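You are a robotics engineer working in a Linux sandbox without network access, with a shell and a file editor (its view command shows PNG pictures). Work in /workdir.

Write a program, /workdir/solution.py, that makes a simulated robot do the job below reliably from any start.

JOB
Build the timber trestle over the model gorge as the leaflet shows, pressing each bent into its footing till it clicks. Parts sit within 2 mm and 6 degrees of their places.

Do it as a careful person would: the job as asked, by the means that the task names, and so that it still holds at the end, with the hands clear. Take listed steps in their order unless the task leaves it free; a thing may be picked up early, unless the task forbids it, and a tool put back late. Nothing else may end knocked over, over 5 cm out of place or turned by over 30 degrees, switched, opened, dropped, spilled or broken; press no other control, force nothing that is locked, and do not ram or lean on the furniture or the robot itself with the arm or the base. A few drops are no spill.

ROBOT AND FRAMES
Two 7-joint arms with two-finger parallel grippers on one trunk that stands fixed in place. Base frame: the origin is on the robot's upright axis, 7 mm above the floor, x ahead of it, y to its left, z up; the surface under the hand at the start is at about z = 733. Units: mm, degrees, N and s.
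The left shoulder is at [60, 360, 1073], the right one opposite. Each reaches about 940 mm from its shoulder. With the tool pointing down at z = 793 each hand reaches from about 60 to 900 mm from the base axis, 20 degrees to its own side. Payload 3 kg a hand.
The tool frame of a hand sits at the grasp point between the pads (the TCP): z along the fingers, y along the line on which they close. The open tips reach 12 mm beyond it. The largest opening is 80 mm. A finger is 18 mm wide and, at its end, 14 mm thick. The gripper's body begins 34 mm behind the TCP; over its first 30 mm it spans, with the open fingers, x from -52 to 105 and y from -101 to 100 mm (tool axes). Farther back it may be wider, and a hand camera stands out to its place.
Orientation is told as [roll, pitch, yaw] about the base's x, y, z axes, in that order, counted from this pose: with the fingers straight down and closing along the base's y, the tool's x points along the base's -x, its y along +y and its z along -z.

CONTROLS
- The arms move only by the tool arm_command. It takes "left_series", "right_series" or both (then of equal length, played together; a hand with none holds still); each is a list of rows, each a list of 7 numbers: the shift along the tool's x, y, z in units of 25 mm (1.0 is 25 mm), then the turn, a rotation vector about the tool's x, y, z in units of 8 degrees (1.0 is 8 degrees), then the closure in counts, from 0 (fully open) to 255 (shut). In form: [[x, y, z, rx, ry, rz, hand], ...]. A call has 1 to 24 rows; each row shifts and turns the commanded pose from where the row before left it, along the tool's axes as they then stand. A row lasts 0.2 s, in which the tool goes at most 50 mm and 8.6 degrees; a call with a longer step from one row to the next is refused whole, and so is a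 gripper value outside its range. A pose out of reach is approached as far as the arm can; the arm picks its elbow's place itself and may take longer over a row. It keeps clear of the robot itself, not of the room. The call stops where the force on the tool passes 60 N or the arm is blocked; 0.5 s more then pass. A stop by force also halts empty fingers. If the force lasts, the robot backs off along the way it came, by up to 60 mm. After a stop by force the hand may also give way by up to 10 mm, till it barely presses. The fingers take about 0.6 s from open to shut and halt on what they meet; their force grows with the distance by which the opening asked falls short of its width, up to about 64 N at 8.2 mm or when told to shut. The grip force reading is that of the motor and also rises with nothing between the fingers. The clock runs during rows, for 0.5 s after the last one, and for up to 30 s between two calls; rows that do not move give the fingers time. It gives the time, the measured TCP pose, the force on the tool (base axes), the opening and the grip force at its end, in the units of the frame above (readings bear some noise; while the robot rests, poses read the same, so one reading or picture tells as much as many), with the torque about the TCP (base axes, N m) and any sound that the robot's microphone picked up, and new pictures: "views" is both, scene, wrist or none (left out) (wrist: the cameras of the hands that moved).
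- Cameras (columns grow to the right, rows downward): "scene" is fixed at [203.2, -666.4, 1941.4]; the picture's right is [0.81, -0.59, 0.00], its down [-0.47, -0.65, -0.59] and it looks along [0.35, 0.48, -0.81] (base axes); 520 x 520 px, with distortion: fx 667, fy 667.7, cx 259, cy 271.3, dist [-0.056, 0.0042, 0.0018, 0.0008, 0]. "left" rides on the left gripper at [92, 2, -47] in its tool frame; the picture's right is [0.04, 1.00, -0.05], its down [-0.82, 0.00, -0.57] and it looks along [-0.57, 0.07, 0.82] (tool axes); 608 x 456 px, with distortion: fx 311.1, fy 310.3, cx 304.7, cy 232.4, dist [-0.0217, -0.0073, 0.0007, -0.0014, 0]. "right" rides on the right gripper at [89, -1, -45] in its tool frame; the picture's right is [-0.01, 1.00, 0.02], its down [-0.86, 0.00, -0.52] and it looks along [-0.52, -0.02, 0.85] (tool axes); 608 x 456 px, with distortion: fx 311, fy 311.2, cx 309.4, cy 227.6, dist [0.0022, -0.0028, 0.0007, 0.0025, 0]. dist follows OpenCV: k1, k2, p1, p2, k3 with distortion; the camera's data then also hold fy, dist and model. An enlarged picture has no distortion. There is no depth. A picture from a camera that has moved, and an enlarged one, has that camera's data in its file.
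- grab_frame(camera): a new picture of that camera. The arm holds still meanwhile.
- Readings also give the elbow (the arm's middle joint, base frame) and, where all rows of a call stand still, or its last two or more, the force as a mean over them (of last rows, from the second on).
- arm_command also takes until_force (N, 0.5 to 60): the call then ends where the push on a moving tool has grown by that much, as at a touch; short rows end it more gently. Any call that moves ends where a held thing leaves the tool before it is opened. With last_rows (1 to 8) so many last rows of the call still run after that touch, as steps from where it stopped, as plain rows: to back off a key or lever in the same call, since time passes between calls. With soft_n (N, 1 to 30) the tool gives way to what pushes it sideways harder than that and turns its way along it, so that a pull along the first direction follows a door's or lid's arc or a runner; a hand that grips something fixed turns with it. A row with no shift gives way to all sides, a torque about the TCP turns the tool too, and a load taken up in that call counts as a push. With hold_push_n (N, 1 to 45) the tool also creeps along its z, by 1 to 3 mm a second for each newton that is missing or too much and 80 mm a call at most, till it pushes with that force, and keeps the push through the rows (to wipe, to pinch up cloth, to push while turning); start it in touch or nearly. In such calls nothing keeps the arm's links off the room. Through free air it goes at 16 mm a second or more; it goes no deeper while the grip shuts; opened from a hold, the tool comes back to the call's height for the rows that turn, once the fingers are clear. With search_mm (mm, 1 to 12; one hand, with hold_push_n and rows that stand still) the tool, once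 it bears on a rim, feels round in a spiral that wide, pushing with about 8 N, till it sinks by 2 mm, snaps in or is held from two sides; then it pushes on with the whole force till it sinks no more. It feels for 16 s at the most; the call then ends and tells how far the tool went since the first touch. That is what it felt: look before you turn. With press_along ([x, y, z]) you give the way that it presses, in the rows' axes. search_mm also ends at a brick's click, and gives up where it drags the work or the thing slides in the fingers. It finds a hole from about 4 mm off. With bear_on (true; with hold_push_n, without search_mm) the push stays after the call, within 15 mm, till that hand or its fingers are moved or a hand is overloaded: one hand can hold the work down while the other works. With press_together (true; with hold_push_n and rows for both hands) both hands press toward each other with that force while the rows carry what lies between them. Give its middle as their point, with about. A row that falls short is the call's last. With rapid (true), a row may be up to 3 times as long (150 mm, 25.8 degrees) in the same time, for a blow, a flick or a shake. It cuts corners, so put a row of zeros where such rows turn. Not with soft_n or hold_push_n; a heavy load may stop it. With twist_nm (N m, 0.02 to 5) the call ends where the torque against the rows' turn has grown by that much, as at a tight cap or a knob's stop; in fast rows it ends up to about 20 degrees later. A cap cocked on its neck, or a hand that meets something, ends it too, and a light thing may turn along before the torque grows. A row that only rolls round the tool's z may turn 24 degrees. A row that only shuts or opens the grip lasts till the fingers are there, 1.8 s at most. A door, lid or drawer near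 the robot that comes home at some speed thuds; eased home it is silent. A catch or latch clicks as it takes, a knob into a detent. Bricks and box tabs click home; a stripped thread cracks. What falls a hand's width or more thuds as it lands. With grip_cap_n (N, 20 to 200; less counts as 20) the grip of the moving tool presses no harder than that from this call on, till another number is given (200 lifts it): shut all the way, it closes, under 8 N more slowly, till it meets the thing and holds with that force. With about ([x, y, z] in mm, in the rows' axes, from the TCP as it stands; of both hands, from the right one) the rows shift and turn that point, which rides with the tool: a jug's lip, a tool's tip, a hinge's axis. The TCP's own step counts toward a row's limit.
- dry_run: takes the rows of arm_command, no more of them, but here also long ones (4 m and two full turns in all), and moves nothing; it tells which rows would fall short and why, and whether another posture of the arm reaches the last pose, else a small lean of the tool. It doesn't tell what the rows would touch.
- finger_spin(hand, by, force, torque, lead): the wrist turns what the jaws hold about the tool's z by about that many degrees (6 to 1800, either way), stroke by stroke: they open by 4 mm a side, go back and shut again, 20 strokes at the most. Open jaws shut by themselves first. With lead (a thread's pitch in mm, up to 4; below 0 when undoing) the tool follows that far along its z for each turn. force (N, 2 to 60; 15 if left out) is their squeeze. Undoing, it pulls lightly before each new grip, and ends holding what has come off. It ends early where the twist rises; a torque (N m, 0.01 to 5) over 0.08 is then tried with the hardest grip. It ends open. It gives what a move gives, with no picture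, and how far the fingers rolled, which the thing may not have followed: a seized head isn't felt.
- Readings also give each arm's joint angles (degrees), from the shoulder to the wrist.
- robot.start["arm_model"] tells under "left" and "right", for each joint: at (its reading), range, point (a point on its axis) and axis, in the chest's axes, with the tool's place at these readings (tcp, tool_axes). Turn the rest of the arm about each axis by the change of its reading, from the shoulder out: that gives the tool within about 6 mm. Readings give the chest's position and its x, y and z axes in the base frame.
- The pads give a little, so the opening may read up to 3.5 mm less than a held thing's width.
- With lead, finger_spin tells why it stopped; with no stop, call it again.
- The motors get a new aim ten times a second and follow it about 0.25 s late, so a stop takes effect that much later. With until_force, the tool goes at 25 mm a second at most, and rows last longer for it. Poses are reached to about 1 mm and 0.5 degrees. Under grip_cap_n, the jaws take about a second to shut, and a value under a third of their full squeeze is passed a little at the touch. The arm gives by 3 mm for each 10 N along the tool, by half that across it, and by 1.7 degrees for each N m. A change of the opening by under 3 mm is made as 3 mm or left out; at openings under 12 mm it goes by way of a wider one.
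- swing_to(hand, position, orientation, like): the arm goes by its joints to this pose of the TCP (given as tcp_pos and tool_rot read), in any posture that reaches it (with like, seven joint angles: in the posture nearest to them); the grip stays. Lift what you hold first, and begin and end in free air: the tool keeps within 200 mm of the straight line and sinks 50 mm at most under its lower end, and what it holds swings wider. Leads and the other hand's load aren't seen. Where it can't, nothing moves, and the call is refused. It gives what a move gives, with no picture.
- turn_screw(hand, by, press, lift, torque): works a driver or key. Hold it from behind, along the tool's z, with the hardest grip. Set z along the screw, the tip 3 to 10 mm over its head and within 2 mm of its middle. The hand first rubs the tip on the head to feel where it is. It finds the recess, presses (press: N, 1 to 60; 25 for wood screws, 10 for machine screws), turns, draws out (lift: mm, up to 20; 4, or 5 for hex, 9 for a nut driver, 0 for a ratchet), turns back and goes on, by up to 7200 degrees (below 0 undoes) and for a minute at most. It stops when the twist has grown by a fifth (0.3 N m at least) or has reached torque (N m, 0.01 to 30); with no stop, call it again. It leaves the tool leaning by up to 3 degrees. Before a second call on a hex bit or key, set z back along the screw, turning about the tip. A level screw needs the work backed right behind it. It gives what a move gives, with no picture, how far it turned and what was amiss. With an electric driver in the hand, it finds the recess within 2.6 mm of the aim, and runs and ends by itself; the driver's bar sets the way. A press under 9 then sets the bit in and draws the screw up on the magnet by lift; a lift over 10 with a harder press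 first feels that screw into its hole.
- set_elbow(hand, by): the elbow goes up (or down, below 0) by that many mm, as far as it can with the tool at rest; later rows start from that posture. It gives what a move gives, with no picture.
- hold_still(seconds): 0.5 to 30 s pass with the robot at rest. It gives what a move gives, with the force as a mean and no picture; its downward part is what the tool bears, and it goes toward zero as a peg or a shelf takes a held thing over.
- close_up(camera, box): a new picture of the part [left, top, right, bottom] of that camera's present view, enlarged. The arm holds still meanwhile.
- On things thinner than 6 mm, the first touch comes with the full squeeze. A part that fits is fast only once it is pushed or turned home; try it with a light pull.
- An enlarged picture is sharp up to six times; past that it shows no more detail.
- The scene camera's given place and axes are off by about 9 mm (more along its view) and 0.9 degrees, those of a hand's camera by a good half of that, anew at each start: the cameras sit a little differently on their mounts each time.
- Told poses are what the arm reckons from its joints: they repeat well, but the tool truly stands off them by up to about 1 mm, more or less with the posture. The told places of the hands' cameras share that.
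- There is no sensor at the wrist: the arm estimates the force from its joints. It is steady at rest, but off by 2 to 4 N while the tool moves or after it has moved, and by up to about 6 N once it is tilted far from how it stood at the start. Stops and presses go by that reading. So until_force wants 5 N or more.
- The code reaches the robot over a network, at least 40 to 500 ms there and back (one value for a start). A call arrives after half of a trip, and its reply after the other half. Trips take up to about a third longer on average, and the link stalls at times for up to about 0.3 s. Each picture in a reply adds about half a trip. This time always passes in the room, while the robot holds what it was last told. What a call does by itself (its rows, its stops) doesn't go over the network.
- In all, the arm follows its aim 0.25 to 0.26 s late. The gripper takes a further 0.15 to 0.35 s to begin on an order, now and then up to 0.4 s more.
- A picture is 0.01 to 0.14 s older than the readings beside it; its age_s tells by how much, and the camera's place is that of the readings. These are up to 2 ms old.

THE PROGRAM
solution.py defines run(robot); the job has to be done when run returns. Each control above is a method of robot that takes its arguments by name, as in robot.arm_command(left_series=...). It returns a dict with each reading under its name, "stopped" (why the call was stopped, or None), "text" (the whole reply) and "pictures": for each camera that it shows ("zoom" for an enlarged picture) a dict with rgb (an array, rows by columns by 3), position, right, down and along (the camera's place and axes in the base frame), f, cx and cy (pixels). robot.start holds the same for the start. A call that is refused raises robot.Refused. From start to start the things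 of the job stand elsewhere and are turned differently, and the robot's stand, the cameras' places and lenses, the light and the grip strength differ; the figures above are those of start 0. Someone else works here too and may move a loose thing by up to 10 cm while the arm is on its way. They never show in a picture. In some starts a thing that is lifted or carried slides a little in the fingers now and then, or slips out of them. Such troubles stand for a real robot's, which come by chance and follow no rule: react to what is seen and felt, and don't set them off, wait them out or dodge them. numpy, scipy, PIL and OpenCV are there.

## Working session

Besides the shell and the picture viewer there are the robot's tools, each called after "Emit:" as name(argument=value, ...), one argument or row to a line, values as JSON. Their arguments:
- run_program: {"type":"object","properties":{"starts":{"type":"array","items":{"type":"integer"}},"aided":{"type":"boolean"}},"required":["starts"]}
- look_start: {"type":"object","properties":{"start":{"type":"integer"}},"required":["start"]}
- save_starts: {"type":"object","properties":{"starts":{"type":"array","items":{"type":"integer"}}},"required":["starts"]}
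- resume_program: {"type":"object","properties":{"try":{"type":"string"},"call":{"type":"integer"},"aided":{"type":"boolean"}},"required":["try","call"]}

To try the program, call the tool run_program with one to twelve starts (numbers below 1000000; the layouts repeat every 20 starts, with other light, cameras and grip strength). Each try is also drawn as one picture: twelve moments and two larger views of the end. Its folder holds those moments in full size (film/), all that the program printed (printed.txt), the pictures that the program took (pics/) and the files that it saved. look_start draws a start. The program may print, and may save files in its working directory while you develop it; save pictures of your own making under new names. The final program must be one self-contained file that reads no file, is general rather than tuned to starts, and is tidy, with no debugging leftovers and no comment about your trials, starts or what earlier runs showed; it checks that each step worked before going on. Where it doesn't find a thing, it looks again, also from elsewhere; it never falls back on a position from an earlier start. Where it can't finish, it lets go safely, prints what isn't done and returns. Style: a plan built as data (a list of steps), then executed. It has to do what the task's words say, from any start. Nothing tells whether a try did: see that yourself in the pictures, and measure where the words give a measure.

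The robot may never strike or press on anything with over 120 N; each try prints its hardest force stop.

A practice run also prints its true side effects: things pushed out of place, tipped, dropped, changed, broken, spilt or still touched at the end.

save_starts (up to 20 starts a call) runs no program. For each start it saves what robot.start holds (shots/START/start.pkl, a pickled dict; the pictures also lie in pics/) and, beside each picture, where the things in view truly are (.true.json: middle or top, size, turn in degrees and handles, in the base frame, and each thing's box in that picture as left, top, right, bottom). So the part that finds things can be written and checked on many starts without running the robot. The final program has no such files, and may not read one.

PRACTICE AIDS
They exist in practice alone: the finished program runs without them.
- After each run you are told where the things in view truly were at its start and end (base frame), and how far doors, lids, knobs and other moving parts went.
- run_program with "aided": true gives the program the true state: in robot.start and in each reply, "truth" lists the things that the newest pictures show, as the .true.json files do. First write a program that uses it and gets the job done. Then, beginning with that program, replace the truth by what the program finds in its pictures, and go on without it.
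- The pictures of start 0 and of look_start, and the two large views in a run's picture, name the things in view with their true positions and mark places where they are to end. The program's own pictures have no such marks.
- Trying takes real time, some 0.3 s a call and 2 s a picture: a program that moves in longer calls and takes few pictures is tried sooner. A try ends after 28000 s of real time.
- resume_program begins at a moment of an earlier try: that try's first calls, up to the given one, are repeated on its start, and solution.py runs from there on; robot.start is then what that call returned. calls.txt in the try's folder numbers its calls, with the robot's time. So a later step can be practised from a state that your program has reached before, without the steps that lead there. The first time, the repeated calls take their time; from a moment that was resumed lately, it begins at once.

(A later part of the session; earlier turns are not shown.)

```bash
cd /workdir && cat src/60_grasp.py src/70_survey.py
```

```text
# ---------------------------------------------------------------- choosing grasps

# Where on the pads (tool x, z) a grip's point may lie, and the price of that.
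PAD_SPOTS = (((0, 3), 0), ((0, 6), 1), ((0, 8.5), 3), ((-3.5, 6.5), 2.5), ((3.5, 6.5), 2.5),
             ((-5.5, 8.5), 6), ((5.5, 8.5), 6), ((-7, 10), 10), ((7, 10), 10))
# Angles by which the closing fingers may turn a part that cannot be taken squarely.
TWISTS = (-45, -30, -15, 15, 30, 45)
# Room between each open finger and the part, and its price.
GAPS = ((6.0, 0), (4.0, 1.5), (2.5, 5), (1.6, 14))
RELEASE_GAP = 2.5
# The price of coming within (sideways, vertical) mm of something.
FINGER_ROOM = (((0, 0.6), np.inf), ((1, 0.6), 25), ((2, 0.6), 6), ((4, 0.6), 2), ((0, 2), 2.5))
BODY_ROOM = (((3, 2), np.inf), ((7, 5), 15), ((14, 12), 5))
CLUTTER_ROOM = (((0, -40), 60), ((4, 0), 30), ((14, 10), 12))
DETOUR_PRICE, DEAREST = 30, 250


@lru_cache(None)
def finger_points(opening):
    return skin(finger_solids(opening), 3)


@lru_cache(None)
def body_points(arm):
    return skin(body_solids(arm.mount), 9)


@lru_cache(None)
def hand_shape(arm, opening):
    return Shape(finger_solids(opening) + body_solids(arm.mount), drawn=0)


@dataclass
class Grasp:
    """hold: the tool's pose in the part's frame; twist: how the part turns as it is gripped; goal: where it goes."""
    price: float
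    arm: Arm
    part: Part
    hold: np.ndarray
    twist: np.ndarray
    width: float
    opening: float
    rough: bool
    goal: np.ndarray = None
    usual_hold: np.ndarray = None

    @property
    def take(self):
        return self.part.at @ self.twist @ self.hold

    @property
    def put(self):
        return self.goal @ self.hold

    def holds(self):
        return self.arm.opening > 3 if self.rough else -3.6 < self.arm.opening - self.width < 2


def ways_to_hold(part, arms, relief, rough):
    """Grasps on a part as it lies, priced by its grips alone. Rough ones twist it or take it by its corners."""
    up = part.at[2, :3]
    pads = [(price, turned(y=angle) @ shift(-x, 0, -depth))
            for angle in range(-70, 71, 5) for (x, depth), price in PAD_SPOTS]
    for grip, angle in itertools.product(part.kind.grips, (0, *TWISTS)):
        if rough != (grip.corners or angle != 0) or abs(angle) * grip.width > (0 if grip.corners else 950):
            continue
        twist = pose(grip.point) @ turned(*angle * up) @ pose(-grip.point)
        room = [relief.clearance(apply(part.at @ T, part.kind.skin), 0) for T in (twist, np.eye(4))]
        if abs(grip.axis @ up) > 0.8 or room[0] < min(room[1], 0) - 1:
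            continue
        span = (grip.width + 18 * np.sin(np.radians(abs(angle)))) / np.cos(np.radians(angle))
        for y in (grip.axis, -grip.axis):
            z = unit((up @ y) * y - up)
            frame = pose(grip.point, np.c_[np.cross(y, z), y, z])
            for (price, pad), arm in itertools.product(pads, arms):
                yield Grasp(grip.cost + price + 0.5 * abs(angle), arm, part, frame @ pad, twist, grip.width, span, rough)


def nearness(relief, points, room):
    total = 0
    for (margin, lift), price in room:
        if total < np.inf and relief.clearance(points, margin) < lift:
            total += price
    return total


def crowding(site, relief, arm, tool, openings):
    """The price of a tool pose by what the hand comes near to, and the best of the openings (price, mm) there."""
    body = apply(tool, body_points(arm))
    price, best = nearness(relief, body, BODY_ROOM), (np.inf, FULL_OPENING)
    for extra, opening in openings:
        if price + extra < best[0]:
            best = min(best, (price + extra + nearness(relief, apply(tool, finger_points(opening)), FINGER_ROOM), opening))
    return best[0] + (best[0] < np.inf and nearness(site.clutter, body, CLUTTER_ROOM)), best[1]


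def plan_grasps(site, relief, arms, part, goals, rough=False, limit=DEAREST):
    """The cheapest grasps that take a part from where it lies to one of the goals (price, pose)."""
    options, grasps = list(ways_to_hold(part, arms, relief, rough)), []
    extras, places = (np.array(column) for column in zip(*goals))
    totals = np.zeros((len(options), len(goals)))
    for arm in arms:
        some = [k for k, grasp in enumerate(options) if grasp.arm is arm]
        takes, holds = (np.reshape([getattr(options[k], name) for k in some], (-1, 1, 4, 4)) for name in ("take", "hold"))
        totals[some] = np.c_[[options[k].price for k in some]] + arm.effort(takes) + extras + arm.effort(places @ holds)
    for k in np.argsort(totals.min(1)):
        grasp, arm = options[k], options[k].arm
        if totals[k].min() >= limit:
            break
        start, grasp.opening = crowding(site, relief, arm, grasp.take, [
            (extra, grasp.opening + 2 * room) for room, extra in GAPS if grasp.opening + 2 * room < FULL_OPENING])
        if (start + totals[k].min() >= limit
                or hand_shape(arm, grasp.width).distance(apply(inverse(grasp.hold), part.kind.skin)).min() < -0.8):
            continue
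        grasp.price, release = limit, [(0, min(grasp.width + 2 * RELEASE_GAP, FULL_OPENING))]
        for n in np.argsort(totals[k]):
            if start + totals[k, n] < grasp.price:
                price = start + totals[k, n] + crowding(site, relief, arm, places[n] @ grasp.hold, release)[0]
                if price < grasp.price:
                    grasp.price, grasp.goal = price, places[n]
        if grasp.price < limit:
            grasps = sorted([*grasps, grasp], key=lambda one: one.price)[:40]
            limit = grasps[-1].price if len(grasps) == 40 else limit
    return grasps


def free_spot(site, relief, arms, kind):
    """A spot in front of the board with room for a part and the fingers; in reach of both arms, or else the first."""
    radius = kind.shape.radius
    patch = apply(pose(turn=site.at[:3, :3]), grid((0, 0, 0), (25 + (radius if radius < 100 else 25), 25 + radius, 0), 5))
    spots = grid((site.point(-255, 0)[0], 0, site.table), (70, 300, 0), 10)
    tools = np.array([pose(spot) @ DOWN for spot in spots])
    for spot in spots[np.lexsort([0.4 * np.abs(spots[:, 1]) - spots[:, 0], *[~arm.reaches(tools) for arm in arms[::-1]]])]:
        if relief.clearance(spot + patch, 4) > -1 and site.clutter.clearance(grid(spot, (130, 130, 0), 10), 4) > -40:
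            return spot
    raise Failure("there is no room to set a part down")


def resting_goals(site, spot, part):
    """Poses (price, pose) on a spot, from which the part falls upright, or else onto a side."""
    kind, up = part.kind, part.at[2, :3]
    spot = pose(spot, site.at[:3, :3])
    goals = []
    for rest in kind.rests:
        upright = rest is kind.rests[0]
        x, y, z = np.ptp(apply(rest, kind.hull.corners), axis=0)
        for face in [rest] if upright else [rest @ twin for twin in kind.twins]:
            angle = np.degrees(np.arccos(np.clip(face[2, :3] @ up, -1, 1)))
            if angle > 110 or lean(rest) > min(110, lean(part.at) + 45):
                continue
            for fall in np.arange(0, min(angle + 1, 0.9 * np.degrees(np.arctan2(min(x, y), z))), 7.5):
                tipped = kind.grounded(face @ turned(*fall * unit(np.cross(up, face[2, :3]))))
                goals += [(DETOUR_PRICE * (1 if upright else 3.5) + 0.4 * fall + 2 * abs(np.sin(np.radians(yaw))),
                           spot @ turned(z=yaw) @ tipped) for yaw in range(0, 360, 180 if kind.shape.radius > 100 else 45)]
    return goals


def plan_detours(site, relief, arms, part, limit):
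    """The cheapest grasps that take a part to a free spot."""
    if limit <= DETOUR_PRICE:
        return []
    nearest = sorted(arms, key=lambda arm: np.linalg.norm(arm.shoulder - part.middle))
    goals = resting_goals(site, free_spot(site, relief, nearest, part.kind), part)
    grasps = plan_grasps(site, relief, arms, part, goals, False, limit)
    if (limit := grasps[0].price + 5 if grasps else limit) > DETOUR_PRICE + 20:
        grasps += plan_grasps(site, relief, arms, part, goals, True, limit)
    return sorted(grasps, key=lambda grasp: grasp.price)


def plan_moves(site, arms, part, goal, standing=()):
    """Grasps for a part: straight to its goal, or to a free spot where that is easier. Other parts may be standing."""
    relief = site.relief(part, standing)
    grasps = plan_grasps(site, relief, arms, part, [(0, goal @ twin) for twin in part.kind.twins])
    grasps += plan_detours(site, relief, arms, part, grasps[0].price + 5 if grasps else DEAREST)
    return sorted(grasps, key=lambda grasp: grasp.price)


# ---------------------------------------------------------------- the plan

@dataclass
class Step:
    """An action on a part whose place is given in the gorge's frame. There it sinks `depth` into a slot or over a peg."""
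    action: str
    part: str
    place: tuple
    depth: float

    def __str__(self):
        y = self.place[1]
        return f"{self.action} the {self.part} {'on the left' if y > 0 else 'on the right' if y < 0 else 'in the middle'}"


def make_plan(barrels):
    """The leaflet's steps; barrels are the (x, y) at which its view from above shows them.

    Before them, loose parts that the growing trestle would shut in are moved clear. Each bent is pressed home and
    each other part is checked, as are in the end those that the last one was fitted beside.
    """
    fits = [
        Step("fit", "tall bent", (0, 0, 12), 4.5),
        *[Step("fit", "medium bent", (0, y, 26), 4.5) for y in (-50, 50)],
        *[Step("fit", "short bent", (0, y, 46), 4.5) for y in (-100, 100)],
        *[Step("fit", "abutment", (0, y, 66), 4.5) for y in (139, -139)],
        *[Step("fit", "stringer", (0, y, 84), 3.5) for y in (100, 0, -100)],
        Step("fit", "track", (0, 0, 93), 3.0),
        *[Step("fit", "platform", (x, y, 84), 3.5) for x, y in barrels],
    ]
    last = {step.part: step for step in fits}
    return [*[replace(last[part], action="clear") for part in ("track", "abutment", "stringer", "platform")],
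            *[step for fit in fits for step in (fit, replace(fit, action="press" if "bent" in fit.part else "check"))],
            *[replace(fit, action="check") for fit in fits[-3:-1]]]


# ---------------------------------------------------------------- measuring the gorge and the cameras

@dataclass
class Sighting:
    """The pose of a gorge of the usual scale in a camera, and the pose of that camera as it was told."""
    arm: Arm
    told: np.ndarray
    seen_as: np.ndarray
    weight: float


def reconcile(sightings, arms):
    """The gorge's pose and scale that agree best with the sightings. Corrects the cameras' mounts to match."""
    first = sightings[0].told @ sightings[0].seen_as
    pivot = np.array([0, 0, 35])

    def unpack(values):
        return (pose(first[:3, 3] + values[:3]) @ turned(z=heading(first) + values[3]), USUAL_SCALE + values[4] / 100,
                {arm: nudged(np.eye(4), six) for arm, six in zip(arms, values[5:].reshape(2, 6))})

    def misfits(values):
        at, scale, corrections = unpack(values)
        rows = [values[4:] / np.r_[3, [3, 3, 8, 0.5, 0.5, 0.5] * 2]]
        for one in sightings:
            expected = inverse(one.told @ corrections[one.arm]) @ at
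            offset = apply(one.seen_as, pivot * USUAL_SCALE) * scale / USUAL_SCALE - apply(expected, pivot * scale)
            turn = spin_of(one.seen_as[:3, :3] @ expected[:3, :3].T)
            rows.append(one.weight * np.r_[offset, turn] / (0.35, 0.35, 0.7, 0.25, 0.25, 0.08))
        return np.concatenate(rows)

    at, scale, corrections = unpack(least_squares(misfits, np.zeros(17), loss="soft_l1", f_scale=1.5).x)
    for arm in arms:
        arm.correction = corrections[arm]
    return at, scale


def spot_gorge(view, middle, half, yaws, slack):
    """The pose in which a gorge of the usual scale fits the picture best, and its score."""
    shape = gorge_shape(USUAL_SCALE)
    ray = unit(middle - view.at[:3, 3])
    places = np.concatenate([grid(middle + depth * ray, (*half[:2], 0), 1.5 * slack)
                             for depth in np.arange(-half[2], half[2] + 1, 5 * slack)])
    grass = view.likeness(*COLOURS["grass"])
    green = cv2.blur(grass, (round(view.f / 6),) * 2)
    guesses = Search(shape, USUAL_SCALE * GRASS, [view], [grass]).find(
        [turned(z=yaw) for yaw in yaws], places[view.read(green, places) > 0.2], slack, (1.5, 1.5, 3, 0.2, 0.2, 0.6))
    fits = [fit_pose(shape, [view], guess, (2.5, 2.5, 5, 0.7, 0.7, 1), (2.5, 2, 1.5, 1, 0.7, 0.5), tries=6)
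            for guess in guesses]
    return max(((at, fit.score) for at, fit in fits), key=lambda found: found[1], default=(None, 0))


def spot_barrels(view, leaflet):
    """The end (x, y) of each medium bent that is red in the leaflet's view from above; None if that is unclear."""
    ends = [[(x, y) for x in (-29, 29)] for y in (50, -50)]
    red = np.array([[view.read(view.tones(2.0)[..., 1], apply(leaflet @ PLAN_VIEW, PLAN_SCALE * grid((x, y, 0), (6, 6, 0), 1))).max()
                     for x, y in pair] for pair in ends])
    return [pair[k] for pair, k in zip(ends, red.argmax(1))] if np.ptp(red, axis=1).min() > 0.15 else None


# ---------------------------------------------------------------- looking round

# The left hand's views, which the right one mirrors. For calibrating: the y on the gorge that the camera faces,
# and the tool's yaw, pitch and roll. For surveying: where the camera stands and what it faces, in the gorge's frame.
CALIBRATION_VIEWS = ((30, -45, 14, 0), (-100, 0, 0, 0), (30, 0, -10, -22), (30, 40, -15, 0), (180, 0, 0, 0),
                     (30, 0, 0, 0), (30, -20, 10, 15))
SURVEY_VIEWS = (((-190, 90, 370), (-30, 170, 0)), ((-170, 340, 370), (-30, 250, 0)), ((60, 260, 370), (0, 150, 0)))


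class Surveyor:
    """Moves the hands through free air and finds out where things are."""

    def __init__(self, robot):
        self.clicks = []
        self.left, self.right = self.arms = [Arm(robot, name, self.clicks) for name in ("left", "right")]
        self.busy = set(self.arms)
        self.site = None
        self.sightings = []

    def route(self, arm, target, load=None, but=None):
        """The corners of a way up, across and down that clears everything, also with a load (points, tool axes).

        It goes across as high as its higher end if the arm can do that. None if the arm has no way.
        """
        needed = min(arm.aim[2, 3], target[2, 3])
        if self.site:
            points = np.r_[finger_points(round(arm.opening)), body_points(arm), np.zeros((1, 3)) if load is None else load]
            relief = self.site.relief(but)
            np.maximum(np.maximum(relief.heights, self.site.clutter.heights), self.site.point(0, 0, 76)[2], relief.heights)
            needed = max(needed, *(T[2, 3] + 12 - relief.clearance(apply(T, points), 7) for T in arm.line(arm.aim, target, 10)))
        for height in (max(needed, arm.aim[2, 3], target[2, 3]), needed + 40, needed):
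            corners = [*(shift(z=height - T[2, 3]) @ T for T in (arm.aim, target) if height - T[2, 3] > 1), target]
            if arm.can_follow(*corners):
                return corners
            say('     no route', arm.name, round(height), target[:3, 3].round(), round(arm.wound))
        return None

    def travel(self, arm, target, load=None, but=None):
        self.make_room(arm, empty=load is None)
        if not (corners := self.route(arm, target, load, but)):
            raise Setback(f"the {arm.name} arm has no way there")
        self.busy.add(arm)
        arm.go(*corners, step=45 if load is None else 25, rest=3)

    def park(self, arm):
        """Take an arm off to its own side, and undo the twist that it gathers as it works."""
        if corners := self.route(arm, arm.park):
            arm.go(*corners)
        else:
            with suppress(Setback):
                arm.go(shift(z=max(PARK[2] - arm.aim[2, 3], 0)) @ arm.aim)
        if not corners or arm.wound > 15:
            arm.unwind()
        self.busy.discard(arm)

    def make_room(self, arm, empty=True):
        """Park the other arm; and this one for a moment, if it is empty and much twisted."""
        for other in self.busy - {arm}:
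            self.park(other)
        if empty and arm.wound > 45:
            self.park(arm)

    def free_air(self, arm, tool):
        hand = apply(tool, np.r_[body_points(arm), finger_points(FULL_OPENING)])
        return not self.site or (self.site.ground.clearance(hand, 14) > 35 and self.site.clutter.clearance(hand, 14) > 0)

    def look(self, arm, tools, points=None):
        """A picture of the points from the first of the tool poses that the arm gets to."""
        self.make_room(arm)
        arm.set_opening(FULL_OPENING)
        for tool in tools:
            if self.free_air(arm, tool) and arm.reaches(tool):
                with suppress(Setback):
                    self.travel(arm, tool)
                    break
        return arm.shoot(points)

    def look_from(self, arm, eye, target, points=None):
        tools = (tool for retreat in arm.retreats(eye) for tool in arm.view_poses(eye + retreat, target)[:8:4])
        return self.look(arm, tools, points)

    def find_gorge(self):
        for x, y in ((700, 0), (700, 250), (700, -250), (520, 0)):
            arm, middle = self.left if y >= 0 else self.right, np.array([x, y, 750])
            view = self.look_from(arm, middle + (-200, 0, 365), middle + (40, 0, 0))
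            at, score = spot_gorge(view, middle, (170, 280, 40), np.arange(-20, 21, 2), 2)
            if score > 0.4:
                self.site, self.sightings = Site(pose(at[:3, 3]) @ turned(z=heading(at)), USUAL_SCALE), []
                if self.calibrate(self.left) and self.calibrate(self.right):
                    return
        raise Failure("the gorge was not found")

    def calibrate(self, arm):
        """Look at the gorge from several sides, to learn where it is and how the camera sits on this hand."""
        greys = []
        for y, yaw, pitch, roll in CALIBRATION_VIEWS:
            site = self.site
            tool = arm.facing(site.point(0, arm.side * y, 30), 250, arm.side * yaw, pitch, arm.side * roll)
            view = self.look(arm, (pose(retreat) @ tool for retreat in arm.retreats(tool[:3, 3])),
                             apply(site.at, site.scale * RIMS * (2.2, 1.1, 1)))
            view.grey = view.tone(apply(site.at, site.scale * GRASS * (0.6, 1, 1))) - COLOURS["grass"][0]
            middle = view.at[:3, 3] + (site.at[:3, 3] - view.at[:3, 3]) * USUAL_SCALE / site.scale
            at, score = spot_gorge(view, middle, (15, 15, 18), heading(site.at) + np.arange(-3, 4), 1.2)
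            if score > 0.6:
                self.sightings.append(Sighting(arm, view.told, inverse(view.at) @ at, score ** 2))
                self.site = Site(*reconcile(self.sightings, self.arms))
                greys.append(view.tone(apply(at, USUAL_SCALE * RIMS)))
                arm.grey = np.median(greys, 0)
            if len(greys) == 5:
                break
        return len(greys) >= 4

    def read_leaflet(self):
        """Notes where the leaflet stands, and returns the places of the barrels in its view from above."""
        site, shape = self.site, leaflet_shape(1.0)
        for arm, eye in ((self.right, (-80, -60, 340)), (self.left, (-60, 20, 320)), (self.right, (-150, -150, 400))):
            view = self.look_from(arm, site.point(*eye), site.point(170, -40, 40))
            places = np.concatenate([grid(site.point(170, 0, z), (130, 200, 0), 6) for z in range(-26, 7, 8)])
            search = Search(shape, apply(PLAN_VIEW, PLAN_SCALE * GRASS * (1, 1, 0)), [view], [view.likeness(*COLOURS["grass"])])
            for guess in search.find([turned(z=yaw) for yaw in range(-20, 21, 2)], places, 4, (3, 3, 4, 0, 0, 1), 2):
                at, fit = fit_pose(shape, [view], guess, (4, 4, 6, 0.1, 0.3, 1), (6, 4, 3, 2), tries=6)
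                if fit.score > 0.68 and (barrels := spot_barrels(arm.shoot(apply(at, shape.solids[1][0])), at)):
                    eye = view.at[:3, 3]
                    scale = (site.table + SHEET_FOOT - eye[2]) / (at[2, 3] - eye[2])
                    site.add_leaflet(pose(eye + scale * (at[:3, 3] - eye), at[:3, :3]), scale)
                    return barrels
        raise Failure("the leaflet could not be read")

    def survey(self, wanted=None, turn=0):
        """Look over the whole table. Each turn looks from other places."""
        site, views = self.site, []
        for arm in sorted(self.arms, key=lambda arm: arm not in self.busy):
            for eye, target in SURVEY_VIEWS:
                eye, target = (site.point(x, arm.side * y, z) for x, y, z in (eye, target))
                views.append(self.look_from(arm, eye + apply(turned(z=130 * turn), (50 * (turn > 0), 0, 0)), target))
        site.find_parts(views, site.point(-20, 0), (380, 580), wanted)
        return views

    def views_round(self, points, count, turn=0):
        """Enlarged pictures of the points from up to three sides."""
        middle = (points.min(0) + points.max(0)) / 2
        arm = max(self.arms, key=lambda arm: arm.side * middle[1] + 300 * (arm in self.busy))
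        height = max(self.site.table + 290, middle[2] + 200) - middle[2]
        return [self.look_from(arm, middle + apply(turned(z=35 * turn), (x, arm.side * y, height)), middle, points)
                for x, y in ((-110, -70), (-50, 140), (70, 30))[:count]]

    def inspect(self, part, turn):
        """Look closely at where a part is believed to be, and find the loose parts there anew."""
        site, middle, half = self.site, part.middle, part.kind.shape.radius + part.doubt
        points = block(2 * half, 2 * half, site.table, max(site.table + 40, middle[2]), middle).reshape(-1, 3)
        found = site.find_parts(self.views_round(points, 3, turn), middle, (half, half), part.kind)
        for other in found:
            other.sure = (other.kind.colour == part.kind.colour and part.doubt == NEAR and other.fit.score > 0.55 - 0.02 * turn
                          and np.abs(other.middle - middle)[:2].max() < half - 5)
        if not any(other.kind is part.kind and (other.sure or part.doubt == FAR) for other in found):
            site.mistaken.append(part)

    def locate(self, kind, count=1):
        """The loose parts of a kind whose poses are known from close by; at least that many."""
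        site = self.site
        for turn in range(10 + count):
            if len(sure := [part for part in site.loose(kind) if part.sure]) >= count:
                return sure
            part = max((part for part in site.loose(kind) if not part.sure), key=site.belief, default=None)
            if part and turn - count not in (2, 6):
                self.inspect(part, turn)
            else:
                self.survey(kind, turn + 1)
        raise Failure(f"a loose {kind.name} was not found")

    def follow_board(self):
        """Look whether the board has slid."""
        site = self.site
        views = self.views_round(apply(site.at, site.gorge.corners), 2)
        at, fit = fit_pose(site.gorge, views, site.at, (3, 3, 0, 0, 0, 0.8), (4, 2.5, 1.5, 1), site.covers()[1:], tries=25)
        say('   board', fit.values[:6], round(fit.score, 2))
        if fit.score > 0.5 and np.any(np.greater(gap(at, site.at), (1.5, 0.4))):
            site.move(at)

    def align(self, view, but):
        """Correct a picture's pose by the gorge and what is built on it."""
        site = self.site
        pivot, covers = site.at @ shift(z=60), [*site.covers(but)[1:], (but.kind.hull, but.at, 1.5)]
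        things = [(site.gorge, site.at), *[(part.kind.shape, part.at) for part in site.parts if part.built and part is not but]]
        sights = [(view, shape, [cover for cover in [(site.gorge, site.at, -0.4), *covers] if cover[1] is not at])
                  for shape, at in things]

        def camera(values):
            return pivot @ inverse(nudged(pivot, values)) @ view.at

        fit = fit_edges(sights, lambda values: [inverse(camera(values)) @ at for _, at in things],
                        (0.8, 0.8, 0.6, 0.12, 0.12, 0.2), (2.2, 1.5, 1, 0.7, 0.5), np.zeros(6), 200)
        say('     align', fit.values, round(fit.score, 2), sum(fit.counts))
        if fit.score > 0.4:
            view.at, view.wobble = camera(fit.values), 0.05

    def watch(self, arm, part):
        """The other arm, brought to where its camera sees the part under this hand from a second side."""
        other, middle = self.left if arm is self.right else self.right, part.middle
        if other in self.busy:
            return other
        shape, covers = part.kind.shape, [*self.site.covers(part), (hand_shape(arm, round(arm.opening)), arm.at, 2.0)]
        telling = np.flatnonzero(shape.lengths < 120)[::3]
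        own = unit((arm.at @ arm.mount)[:3, 3] - middle)
        forearm = np.linspace(apply(arm.at, (0, 0, -WRIST_LENGTH)), arm.shoulder, 12)

        def outlook(eye):
            points = apply(part.at, shape.points[shape.edges_seen(apply(inverse(part.at), eye), telling)])
            hidden = np.any([cover.hides(apply(inverse(at), eye), apply(inverse(at), points), grow) for cover, at, grow in covers], 0)
            return np.sum(~hidden) * (min(np.linalg.norm(np.cross(unit(eye - middle), own)), 0.7) - (eye - middle)[0] / 2000)

        def clear(tool):
            hand = hand_shape(other, FULL_OPENING)
            return (hand.distance(apply(inverse(tool) @ arm.at, body_points(arm))).min() > 50
                    and hand.distance(apply(inverse(tool), forearm)).min() > 140)

        ways = [apply(turned(z=-other.side * azimuth) @ turned(y=rise), (-1, 0, 0))
                for azimuth in range(10, 101, 15) for rise in (30, 42)]
        ways.sort(key=lambda way: -outlook(middle + 400 * way))
        tools = (tool for way in ways for distance in (370, 420, 480) for tool in other.view_poses(middle + distance * way, middle)[:2])
        for tool in tools:
            corners = self.free_air(other, tool) and clear(tool) and self.route(other, tool)
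            if corners and all(map(clear, other.path(*corners))):
                self.busy.add(other)
                other.set_opening(FULL_OPENING)
                say('   watcher', apply(inverse(self.site.at), (tool @ other.mount)[:3, 3]), other.attitude(tool))
                other.go(*corners, rest=4)
                return other
        raise Setback("the other hand cannot get a view of it")

    def views_under(self, arm, part):
        """Aligned pictures of a part in or under a hand: by that hand and, end by end, by the other."""
        other = self.watch(arm, part)
        skin = part.kind.skin[np.argsort(part.kind.skin[:, 1])]
        views = [other.shoot(apply(part.at, piece), 16) for piece in np.array_split(skin, int(np.ptp(skin[:, 1]) / 110) + 1)[::2]]
        for view in views:
            view.covers.append((hand_shape(arm, round(arm.opening)), arm.at, 1.5))
        views.append(arm.shoot(apply(part.at, skin.clip(-80, 80)), 25))
        for view in views:
            self.align(view, part)
        return views
```

```bash
cd /workdir && cat dev/lg.sh dev/tr.py dev/rec.py; ls runs | tail -12
```

```text
#!/bin/sh
# lg.sh RUNDIR_OR_START FROM TO : compact log between picture numbers
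d=$(ls -d /workdir/runs/*_start$1 2>/dev/null | tail -1); [ -z "$d" ] && d=$1
grep -v -e 'dry run' -e settle -e align -e '  press' $d/log.txt | sed 's/  */ /g; s/\[ /[/g; s/ \]/]/g' | awk -v a=${2:-0} -v b=${3:-9999} '{n=substr($1,2)+0; if(n>=a&&n<=b)print}' | cut -c1-${4:-220}
"tr.py START name n... : truth of things whose name contains `name` at those pictures, with the tool pose"
exec(open('/workdir/dev/tools.py').read())
r=Run(int(sys.argv[1]) if sys.argv[1].isdigit() else sys.argv[1])
for n in map(int,sys.argv[3:]):
    e=r.log[n-1]
    print(n,e['arm'],e['at'][:3,3],round(heading(e['at']@DOWN)),round(e['opening'],1),*[f"| {t.get('centre')} y{t.get('yaw')} z{t.get('foot_top_z')} {({k:v for k,v in t.items() if k not in ('name','centre','yaw','foot_top_z','box','size','camera','top','box_px','seen','picture')})}" for t in uniq(e['truth'] or []) if sys.argv[2] in t['name']])

# ---- development recorder (not part of the final program)
import pickle as _pk, time as _time
np.set_printoptions(precision=2,suppress=True,linewidth=200)
_LIMIT=5400;_OUT=[];_LOG=[];_TXT=[];_B=[];_T0=_time.time()
def say(*a): _TXT.append(f'[{len(_LOG):3} {_time.time()-_T0:4.0f}] '+' '.join(map(str,a)))
_print=print
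def print(*a): say('!!',*a);_print(*a)
_shoot=Arm.shoot
def _rec_shoot(self,*a,**k):
    b=self.at;v=_shoot(self,*a,**k);s=_B[0].site
    _LOG.append(dict(arm=self.name,told=v.told,f=v.f,centre=v.centre,at=self.at,opening=self.opening,correction=self.correction,grey=v.grey,fits=[],truth=_TR[-1],
        site=s and (s.at,s.scale,s.leaflet and s.leaflet.solids,[(p.kind.name,p.at,p.built) for p in s.parts])))
    v.number=len(_LOG)
    return v
Arm.shoot=_rec_shoot
_fit_edges=fit_edges
def fit_edges(sights,poses_of,*a,**k):
    f=_fit_edges(sights,poses_of,*a,**k)
    for (v,shape,_),T in zip(sights,poses_of(f.values)):
        if hasattr(v,'number'): _LOG[v.number-1]['fits'].append((shape.radius,T,f.score))
    return f
_init=Surveyor.__init__
def _rec_init(self,robot): _B.append(self);_init(self,robot)
Surveyor.__init__=_rec_init
_follow=Arm.follow;_note=Arm.note
def _rec_note(self,reply):
    _note(self,reply);self.text=reply['text'];self.stopped=reply.get('stopped');self.joints=[reply[n+'_joint angles'] for n in ('left','right')],[reply[n+'_elbow'] for n in ('left','right')];self.heard=' '.join(l for l in self.text.splitlines() if l.startswith('heard'))
Arm.note=_rec_note
def _rec_follow(self,poses,**o):
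    if _time.time()-_T0>_LIMIT and not _OUT: _OUT.append(1);raise Failure('DEV TIME LIMIT')
    try: return _follow(self,poses,**o)
    finally:
        self.most=max(getattr(self,'most',0),self.wound)
        if self.stopped and 'as was asked' not in self.stopped or not self.stopped and (gap(self.at,poses[-1])[0]>6 and len(poses)>2) or self.heard and 'snap' not in self.heard or 'short' in self.text:
            say('   ** MOVE',self.name,self.stopped,self.heard,self.at[:3,3],poses[-1][:3,3],self.attitude(poses[-1]),self.force,self.opening,self.joints[0][self.side<0],[l for l in self.text.splitlines() if 'short' in l])
_unwind=Arm.unwind
def _rec_unwind(self):
    j,a=self.joints[0][self.side<0],self.at[:3,3].round();_unwind(self);say('     unwind',self.name,a,np.round(j),np.round(self.joints[0][self.side<0]),self.stopped)
Arm.unwind=_rec_unwind
Arm.follow=_rec_follow
_find=Site.find_parts
def _rec_find(self,*a,**k):
    r=_find(self,*a,**k);say('   found',*[f'{p.kind.name[:5]}{p.middle.round().astype(int).tolist()}L{lean(p.at):.0f}:{p.fit.score:.2f}' for p in r]);return r
Site.find_parts=_rec_find
_run=run
_TR=[None]
class _Proxy:
    def __init__(s,r): s.r=r
    def __getattr__(s,n): return getattr(s.r,n)
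    def close_up(s,**k):
        x=s.r.close_up(**k);_TR.append(x.get('truth'));return x
def run(robot):
    robot=_Proxy(robot)
    try: _run(robot)
    except Exception:
        import traceback;print(traceback.format_exc())
    finally:
        s=_B[0].site
        _pk.dump(dict(views=_LOG,truth=robot.start.get('truth'),extra=None,clutter=s and s.clutter.heights[::3,::3].astype(np.float16)),open('log.pkl','wb'))
        say('cpu',_time.process_time(),'MB',__import__('resource').getrusage(0).ru_maxrss//1024,'most wound',[a.most for a in _B[0].arms]);open('log.txt','w').write('\n'.join(_TXT)+'\n')
020_start9
021_start12
022_start12
022_start64
022_start66
022_start69
022_start71
022_start73
022_start75
022_start77
022_start78
022_start79
```

```bash
cd /workdir && grep -n "STEP" runs/022_start66/log.txt | tail -12; grep '!!' runs/022_start66/log.txt; tail -2 runs/022_start66/log.txt
```

```text
239:[117 1020] STEP check the stringer on the left
243:[119 1023] STEP fit the stringer in the middle
261:[126 1064] STEP check the stringer in the middle
265:[128 1067] STEP fit the stringer on the right
282:[135 1107] STEP check the stringer on the right
286:[137 1110] STEP fit the track in the middle
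310:[150 1221] STEP check the track in the middle
315:[153 1226] STEP fit the platform on the left
337:[163 1296] STEP check the platform on the left
341:[165 1299] STEP fit the platform on the right
484:[221 1650] STEP check the platform on the right
488:[223 1653] STEP check the track in the middle
[229 1675] !! Setback (check the track in the middle): it does not sit right.
[259 1909] !! Setback (check the track in the middle): it is no longer where it was.
[309 2328] !! Stopped: a loose track was not found. Not done: check the track in the middle; check the platform on the left.
[309 2337]      unwind left [ 331.  501. 1069.] [-54. -50.  24. 158.  20.  70. -45.] [-28. -46.   0. 159.   0.  67. -28.] None
[309 2337] cpu 523.161795519 MB 368 most wound [65.3, 132.2]
```

```bash
cd /workdir && cat src/50_site.py
```

```text
# ---------------------------------------------------------------- what is known of the work

# How far round its last known place a part is looked for: at first, and once it has been moved or dropped.
NEAR, FAR = 45.0, 125.0


@dataclass(eq=False)
class Part:
    """tint: how well its colour matched; askew: it need not lie flat; sure: its pose is known from close by."""
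    kind: Kind
    at: np.ndarray
    fit: Fit = None
    tint: float = 1.0
    askew: bool = False
    sure: bool = False
    built: bool = False
    doubt: float = NEAR

    @property
    def middle(self):
        return apply(self.at, self.kind.shape.middle)

    @property
    def corners(self):
        return apply(self.at, self.kind.hull.corners)

    def misfit(self, goal, within=np.inf):
        """How far its underside, as far as that is within a distance of its middle, lies beside and above the goal."""
        corners = self.kind.hull.corners
        off = apply(self.at - goal, corners[corners[:, 2] < 0.1].clip(-within, within))
        return np.linalg.norm(off[:, :2].mean(0)), off[:, 2].max()

    def overlaps(self, other):
        """Whether the two go deeper into each other than errors and the pegs of a built part allow."""
        return any(a.kind.hull.distance(apply(inverse(a.at) @ b.at, b.kind.skin)).min() < (-5 if other.built else -1.5)
                   or a.kind.hull.distance(apply(inverse(a.at), [b.middle]))[0] < 0
                   for a, b in ((self, other), (other, self)))


class Relief:
    """The height of whatever stands on each square millimetre in front of the robot."""
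    CORNER, SIZE = np.array([150, -750]), np.array([1100, 1500])

    def __init__(self, heights):
        self.heights = np.full(self.SIZE, heights, np.float32)
        self._widened = {}

    def cells(self, points):
        return (points[:, :2] - self.CORNER).round().astype(int).clip(0, self.SIZE - 1)

    def add(self, shapes, at):
        self._widened = {}
        for solid in (apply(at, solid) for shape in shapes for solid in shape.solids):
            cells = self.cells(solid.reshape(-1, 3))
            window = tuple(slice(a, b + 1) for a, b in zip(cells.min(0), cells.max(0)))
            planes = faces(solid)
            rise = np.where(np.abs(planes[:, 2]) < 1e-6, 1e-6, planes[:, 2])
            cuts = -((np.moveaxis(np.mgrid[window], 0, -1) + self.CORNER) @ planes[:, :2].T + planes[:, 3]) / rise
            top, bottom = cuts[..., rise > 0].min(2), cuts[..., rise < 0].max(2)
            self.heights[window] = np.maximum(self.heights[window], np.where(top > bottom, top, 0))

    def clearance(self, points, margin):
        """How far the lowest of the points is above everything within the margin around it."""
        if margin not in self._widened:
            self._widened[margin] = cv2.dilate(self.heights, disc(margin))
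        return (points[:, 2] - self._widened[margin][tuple(self.cells(points).T)]).min()


class Site:
    """The gorge on its board, the leaflet, the parts, and the heights of whatever else stands about."""

    def __init__(self, at, scale):
        self.at, self.scale = at, scale
        self.kinds = make_kinds(scale)
        self.gorge, self.bulk = gorge_shape(scale), gorge_bulk(scale)
        self.board = Shape([scale * fixture_solids()[0]], drawn=0)
        self.holders = [Shape([scale * solid for solid in holder], drawn=0) for holder in holder_solids()]
        self.table = at[2, 3] - BOARD_THICKNESS * scale
        self.leaflet = None
        self.parts, self.mistaken = [], []
        self.clutter = Relief(self.table - 50)
        self.ground = self.lay_ground()

    def lay_ground(self):
        ground = Relief(self.table)
        ground.add([self.gorge, Shape([self.scale * solid for solid in fixture_solids()], drawn=0)], self.at)
        ground.add([self.leaflet] if self.leaflet else [], np.eye(4))
        return ground

    def move(self, at):
        """The board has slid, and all that is on it."""
        for part in self.parts:
            if self.off_board([part.middle[:2]])[0] < 0:
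                part.at, part.sure = at @ inverse(self.at) @ part.at, False
        self.at = at
        self.ground = self.lay_ground()

    def point(self, x, y, z=0.0):
        return apply(self.at, self.scale * np.array([x, y, z], float))

    def place(self, step):
        return pose(self.point(*step.place), self.at[:3, :3])

    def off_board(self, spots):
        """How far (x, y) spots lie outside the board; negative on it."""
        local = apply(inverse(self.at), np.c_[spots, np.zeros(len(spots))])
        return np.maximum(self.board.low - local, local - self.board.high)[:, :2].max(1)

    def add_leaflet(self, at, scale):
        self.leaflet = Shape([apply(at, scale * slab([(-3, -5), (185, -5), (185, 249), (143.5, 249)], -200, 200))], drawn=0)
        self.ground = self.lay_ground()

    def covers(self, but=None):
        return [(self.bulk, self.at, -0.5), (self.leaflet, np.eye(4), 0.0),
                *[(holder, self.at, -0.6) for holder in self.holders],
                *[(part.kind.hull, part.at, -0.2) for part in self.parts if part is not but]]

    def relief(self, but=None, more=()):
        relief = Relief(self.ground.heights)
        for part in [*self.parts, *more]:
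            if part is not but:
                relief.add([part.kind.hull], part.at)
        return relief

    def loose(self, kind):
        return [part for part in self.parts if part.kind is kind and not part.built]

    def built_in(self, step):
        return next((part for part in self.parts if part.built and gap(part.at, self.place(step))[0] < 1), None)

    def lacks(self, kind):
        return sum(part.kind is kind for part in self.parts) < kind.count

    def search(self, kind, views):
        """A search for parts of a kind by what has their colour and is unlike the bare board."""
        board, masks = apply(self.at, grid((*self.board.middle[:2], 0), (115, 290, 0), 8)), []
        for view in views:
            masks.append(view.likeness(*COLOURS[kind.colour]))
            if len(bare := board[view.sees(board, self.covers())]) > 60:
                masks[-1] *= 1 - view.likeness(view.tone(bare) - view.grey, (0.36, 0.04, 0.06))
        return Search(kind.sketch, kind.core, views, masks, self.covers())

    def fitted(self, kind, search, guesses, askew=False):
        """Parts fitted to the pictures from the guesses, but for those that lie inside something else."""
        turn, parts = np.degrees(2 / kind.shape.radius), []
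        leeway = (2, 2, 3, turn, turn, turn) if askew else (2, 2, 0.7, 0.2 * turn, 0.2 * turn, turn)
        for guess in guesses:
            at, fit = fit_part(kind, search.views, guess, leeway, (4, 2.5, 1.5, 1, 0.7), self.covers(),
                               tries=4 if askew else 1, lengthwise=50)
            if kind.socket and abs(lean(at) - 90) < 35 and socket_is_opposite(kind, search.views, at, self.covers()):
                at = at @ shift(z=kind.shape.high[2]) @ turned(x=180)
            inside = min(shape.distance(apply(inverse(there) @ at, kind.skin)).min()
                         for shape, there in ((self.bulk, self.at), (self.board, self.at), (self.leaflet, np.eye(4))))
            part = Part(kind, at, fit, search.rate(at[None])[0], askew)
            if inside > -4 and min(fit.score, part.tint) > 0.4 and not any(map(part.overlaps, self.parts)):
                parts.append(part)
        return parts

    def resting(self, kind, search, middle, half, rests):
        """Poses in which a part of a kind may be lying flat on the board or the table."""
        spots = grid(middle[:2], half, 4)
        outside = self.off_board(spots)
        raised = kind.raised * np.all(np.abs(spots - self.point(*np.mean(TRACK_STAND, 0))[:2]) < (22, 70), 1)
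        places = np.r_[np.c_[spots, np.full(len(spots), self.table)][outside > 0],
                       np.c_[spots, self.at[2, 3] + raised][outside < 4]]
        turn = np.degrees(2 / kind.shape.radius)
        guesses = []
        for rest in rests:
            some = search.promising(places + apply(rest, kind.core.mean(0)) * (0, 0, 1))
            sweep = 360 / len(kind.twins) if rest is kind.rests[0] else 360
            turns = [turned(z=yaw) @ rest for yaw in np.arange(0, sweep, 2 * turn)]
            guesses += search.find(turns, places[some], 2.5, (2, 2, 0, 0, 0, turn), 2 if kind.raised else 6)
        return guesses

    def leaning(self, kind, search, middle, half):
        """Poses in which a part of a kind may be lying any way round, on whatever it has come to rest."""
        points = grid((*middle[:2], self.table + 60), (*half, 58), 5)
        points = points[search.promising(points)]
        points = points[self.board.distance(apply(inverse(self.at), points)) > 2]
        turns = [pose(turn=R) @ pose(-kind.core.mean(0)) for R in Rotation.random(2500, random_state=0).as_matrix()]
        return search.find(turns, np.random.default_rng(0).permutation(points)[:400], 3, (2, 2, 3, 6, 6, 6), 8)

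    def candidates(self, kind, views, middle, half, thorough):
        search = self.search(kind, views)
        usual = len(kind.rests) if kind.shape.radius < 26 else 1
        flat = self.resting(kind, search, middle, half, kind.rests[:usual])
        found = self.fitted(kind, search, flat)

        def unclear():
            return thorough and not any(part.fit.score > 0.7 for part in found)

        if unclear():
            fallen = self.resting(kind, search, middle, half, kind.rests[usual:])
            found += self.fitted(kind, search, fallen)
            if unclear():
                found += self.fitted(kind, search, flat + fallen + self.leaning(kind, search, middle, half), askew=True)
        return found

    def find_parts(self, views, middle, half, wanted=None):
        """Find the loose parts within a region anew. Those of the wanted kind may lie any way round."""
        former = [part for part in self.parts if not part.built and np.all(np.abs(part.corners - middle)[:, :2] < half)]
        self.parts = [part for part in self.parts if part not in former]
        known = len(self.parts)
        for colour in ("sleepers", "light timber", "dark timber", "red", "stone"):
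            hints = [again for part in former if part.kind.colour == colour
                     for again in self.fitted(part.kind, self.search(part.kind, views), [part.at], part.askew)]
            if wanted and wanted.colour != colour:
                self.admit([part for part in hints if part.fit.score > 0.55])
            while self.admit(hints + [part for kind in self.kinds.values() if kind.colour == colour and self.lacks(kind)
                                      for part in self.candidates(kind, views, middle, half, kind is wanted)]):
                pass
        return self.parts[known:]

    def admit(self, candidates):
        """Take on the best candidate, and further ones as long as they are clear. True if any was taken."""
        known = len(self.parts)
        for part in sorted(candidates, key=self.belief, reverse=True):
            if self.lacks(part.kind) and not any(map(part.overlaps, self.parts)):
                if len(self.parts) > known and part.fit.score < 0.62:
                    break
                self.parts.append(part)
        return len(self.parts) > known

    def belief(self, part):
        """The evidence for a part; less if it is askew, or where a closer look has already shown that none is there."""
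        mistakes = sum(np.linalg.norm(part.middle - other.middle) < 15 for other in self.mistaken)
        return part.fit.evidence * part.tint ** 2 * (0.85 if part.askew else 1) / 4 ** mistakes

    def find_clutter(self, views):
        """Beside the board, a column is taken up as far as no picture shows the bare table through it."""
        spots = grid(self.at[:2, 3], (400, 650), 6)
        spots = np.c_[spots, np.full(len(spots), self.table)]
        apart = np.sort([self.off_board(spots[:, :2]), self.leaflet.distance(spots),
                         *[part.kind.hull.distance(apply(inverse(part.at), spots)) for part in self.parts]], 0)
        spots = spots[(apart[0] > 15) & (apart[0] + apart[1] > 85)]
        levels = np.arange(6, 170, 12)
        blocked, free = np.zeros((2, len(levels), len(spots)), bool)
        for view in views:
            shown = spots[view.sees(spots, self.covers()[:2]) & (spots[:, 0] < self.at[0, 3] + 100)]
            tone = view.tone(shown) - view.grey
            plain = np.linalg.norm(view.tones(1.2) - view.tones(3.5), axis=2) < 0.035
            plain &= cv2.blur(view.likeness(tone, (0.9, 0.07, 0.1)), (3, 3)) > 0.5
            bare = cv2.morphologyEx(cv2.medianBlur(np.uint8(plain), 3), cv2.MORPH_OPEN, disc(round(view.f / 18))) > 0
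            for k, level in enumerate(levels):
                points = spots + (0, 0, level)
                seen, through = view.sees(points, self.covers()[:2]), view.read(bare, points)
                free[k] |= seen & through
                blocked[k] |= seen & ~through
        heights = 12 * np.cumprod(~free, 0).sum(0) * blocked[0]
        self.clutter.add([Shape([block(7, 7, 0, h, spot)], drawn=0) for spot, h in zip(spots, heights) if h > 36],
                         shift(z=self.table))
```

```bash
cd /workdir && sh dev/lg.sh 66 163 230 200
```

```text
[163 1288] in hand [0.22 -0.08 -0.16] [-0.04 0.02 -0.3] [0.73 0.83] [31, 58] off [-0.09 0.02 0.21] [-0.04 0.01 0.12]
[163 1296] STEP check the platform on the left
[165 1299] CHECK [0.04 0.06 0.21 0.12 0.03 0.03] [0.79 0.81] [0.09 0.23]
[165 1299] STEP fit the platform on the right
[168 1312] found platf[552, 126, 745]L0:0.93
[168 1318] GRASP platform right 8 from [552. 126. 745.] 0 [0. -5. 4.] [0. -5. 4.] 11 12 to [768. -30. 827.] 0
[169 1323] pregrasp 50 [0.29 0.38 0.48 0.16 0.17 0.15] 0.93
[169 1328] closed [-0.68 0.37 -0.09] 10.0 11.5 [-2.3 -0.3 0.9]
[169 1333] watcher [-159.27 265.54 308.54] [-32.51 -14.85 -48.07]
[171 1338] in hand [0.14 -0.3 0.46] [-0.27 -1.28 -0.22] [0.87 0.96] [95, 47] off [0.76 0.33 12.06] [0.41 -0.99 0.15]
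[173 1342] in hand [0.03 0.32 -0.25] [-0.07 -0.06 -0.05] [0.75 0.] [24, 0] off [0.24 0.3 5.21] [0.07 -0.11 0.22]
[173 1350] touch [0.66 0.2 0.28] [0.14 -0.34 0.14] [-2. 0.6 0.3] 0
[175 1354] slid 3 0.52
[175 1354] slid 8 0.58
[175 1354] slid 11 0.7
[175 1354] in hand [1.74 -0.15 1.82] [-0.21 -7.92 -0.17] [0.71 0.67] [16, 9] off [1.73 0.52 -1.7] [0.88 -8.21 0.27]
[177 1367] in hand [-2.16 -0.06 -0.93] [0.32 9.16 0.16] [0.54 0.91] [53, 39] off [-1.24 -0. 7.63] [-0.7 9.4 -0.24]
[177 1373] watcher [-159.63 265.45 308.82] [-32.51 -14.85 -48.07]
[179 1378] in hand [0.72 -0.25 -0.32] [-0.17 -1.21 0.18] [0.82 0.91] [96, 49] off [0.09 0.05 12.96] [0.24 -1.27 -0.44]
[181 1384] slid 6 0.83
[181 1384] in hand [0. 0.11 -0.06] [-0.03 -0.22 0.03] [0.83 0.] [27, 0] off [-0.04 0.32 5.18] [-0.23 -0.28 -0.06]
[181 1392] touch [0.2 -0.39 -0.05] [0.23 -0.13 -0.05] [-1.2 2.2 2.4] 0
[183 1396] slid 8 0.49
[183 1396] slid 30 0.59
[183 1396] in hand [0.67 -0.02 6.61] [0.15 19.39 -0.08] [0.67 0.56] [7, 18] off [-7.08 -0.78 -3.9] [-1.24 19.25 -0.1]
[185 1412] slid 13 0.57
[185 1412] slid 25 0.9
[185 1412] in hand [1.02 -0.18 -6.38] [-0.55 -18.13 -0.01] [0.88 1.] [85, 12] off [4.25 0.43 11.68] [1.75 -17.81 0.04]
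[185 1418] watcher [-160.42 265.56 309.27] [-32.51 -14.85 -48.07]
[187 1423] in hand [0.02 0.09 -0.] [0.35 -0.95 0.03] [0.82 0.96] [93, 49] off [-0.17 0.21 13.19] [-0.12 -1.28 -0.24]
[189 1427] in hand [-0.03 0.02 0.32] [0.12 -0.25 -0.33] [0.76 0.] [25, 0] off [-0.08 -0.27 5.55] [-0.13 -0.57 0.43]
[189 1433] touch [-0.09 -0.19 -0.25] [0.09 0.02 0.] [-1.6 0.3 1.6] 0
[191 1440] slid 8 0.5
[191 1440] slid 30 0.62
[191 1440] in hand [0.46 -0.01 6.44] [-0.02 19.17 0.03] [1. 0.5] [6, 20] off [-7.02 -0.39 -4.12] [-1.01 19.22 -0.18]
[193 1456] slid 13 0.89
[193 1456] in hand [0.88 -0.09 -6.18] [-0.28 -18.16 0.44] [0.88 1.] [82, 13] off [4.11 0.38 12.18] [1.6 -17.96 -0.31]
[193 1462] watcher [-157.38 259.04 420.02] [-20.82 -10.02 -52.15]
[195 1468] in hand [0.19 0.22 -0.53] [0.58 -2.37 -0.01] [0.82 0.98] [91, 45] off [-0.44 0.21 13.24] [-0.2 -2.37 -0.05]
[197 1472] in hand [-0.57 -0.37 -0.42] [-0.4 1.63 -0.37] [0.84 0.] [25, 0] off [-0.43 -0.03 5.38] [0.29 1.36 0.34]
[199 1476] in hand [0.72 0.16 0.91] [0.48 -0.48 0.32] [0.8 0.] [25, 0] off [-0.2 -0.26 4.15] [-0.19 -0.28 -0.5]
[199 1485] touch [-0.19 0.32 2.35] [0.11 0.2 0.05] [-0.4 0.9 1.3] 0
[199 1496] again [0.01 0.22 2.35] [0.13 -0.09 0.05] [-1.7 0.7 1.5] 0
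[201 1500] slid 0 0.59
[201 1500] slid 1 0.7
[201 1500] in hand [1.15 0.86 1.3] [0.29 -8.79 -15.48] [0.71 0.67] [23, 9] off [1.41 1.23 0.74] [-0.39 -8.94 15.4]
[203 1532] slid 9 0.59
[203 1532] in hand [-0.5 0.49 1.46] [-0.86 5.41 1.06] [0.74 0.4] [26, 21] off [-2.87 1.65 2.58] [1.8 5.28 -1.4]
[203 1540] watcher [-60.85 261.97 285.01] [-35.01 -6.33 -63.86]
[205 1545] slid 6 0.58
[205 1546] in hand [-1.2 -0.9 -3.14] [-1.71 4.99 9.26] [0.44 0.79] [99, 69] off [-0.52 0.57 16.74] [2.47 4.45 -9.44]
[205 1553] watcher [-160.28 265.6 309.16] [-32.51 -14.85 -48.07]
[207 1558] in hand [0.53 -0.38 -0.31] [1.84 -2.47 3.6] [0.76 0.98] [88, 45] off [0.48 -0.85 13.16] [-1.42 -2.93 -3.57]
[207 1564] watcher [-160.02 266.34 309.45] [-32.51 -14.85 -48.07]
[209 1569] in hand [-0.1 -0.08 0.2] [0.35 0.14 0.48] [0.77 0.98] [90, 47] off [-0.1 0.09 13.35] [-0.17 0.16 -0.34]
[209 1579] touch [0.35 0.4 0.67] [0.07 -0.31 0.21] [-0.6 1.2 -1.2] 0
[211 1582] slid 2 0.56
[211 1582] slid 8 0.62
[211 1582] in hand [3.45 0.18 1.75] [0.29 1.63 0.31] [0.37 1.] [15, 10] off [-3.19 -0.3 -1.01] [-0.34 1.31 -0.21]
[213 1596] in hand [-3.41 -0.15 -1.67] [0.56 -0.61 0.26] [0.73 1.] [68, 35] off [3.13 0.3 7.52] [-0.54 -0.74 -0.17]
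[215 1604] slid 0 0.77
[215 1604] in hand [0.09 0.01 0.04] [-0.03 -0.5 -0.44] [0.8 0.] [24, 0] off [0.53 0.25 5.63] [0.39 -0.79 0.78]
[217 1613] slid 7 0.73
[217 1613] in hand [-0.45 -0.2 0.51] [-0.05 1.25 -0.34] [0.83 0.] [22, 0] off [-0.06 -0.35 5.04] [0.05 1.22 0.21]
[219 1617] in hand [-0.03 0. -0.18] [0.08 -0.53 -0.52] [0.76 0.] [25, 0] off [0.22 -0.16 5.67] [-0.11 -0.41 0.73]
[219 1624] touch [0.12 0.01 2.5] [0.16 0.24 -0.19] [-0.3 1.3 -0.6] 0
[219 1635] again [0.72 -0.09 -0.5] [0.16 0.24 -0.19] [-0.1 0.4 1.3] 0
[221 1639] slid 1 0.67
[221 1639] in hand [0.53 1.15 1.76] [0.21 -4.45 -14.65] [1. 0.88] [8, 10] off [0.75 -0.2 -2.3] [-0.71 -4.23 14.35]
[221 1650] STEP check the platform on the right
[223 1653] CHECK [-0.03 -0.73 0.89 0.22 -0.13 0.16] [0.74 0.86] [0.69 0.94]
[223 1653] STEP check the track in the middle
[223 1659] watcher [-288.73 -209.46 410.92] [17.81 -13.45 38.42]
[226 1664] CHECK [0.11 -0.46 -0.15 0.21 0.13 0.12] [0.32 0.21 0.43] [0.55 -3.6]
[226 1668] unwind left [328. 498. 1069.] [-2. -50. -23. 159. -18. 70. -11.] [-28. -46. 0. 159. 0. 67. -28.] None
[226 1670] watcher [-363.43 201.79 329.74] [-21.74 -28.85 -16.29]
[229 1675] CHECK [-0.07 0.56 0.07 0.04 -0.05 0.03] [0.25 0.3 0.4] [13.92 -0.62]
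[229 1675] !! Setback (check the track in the middle): it does not sit right.
```

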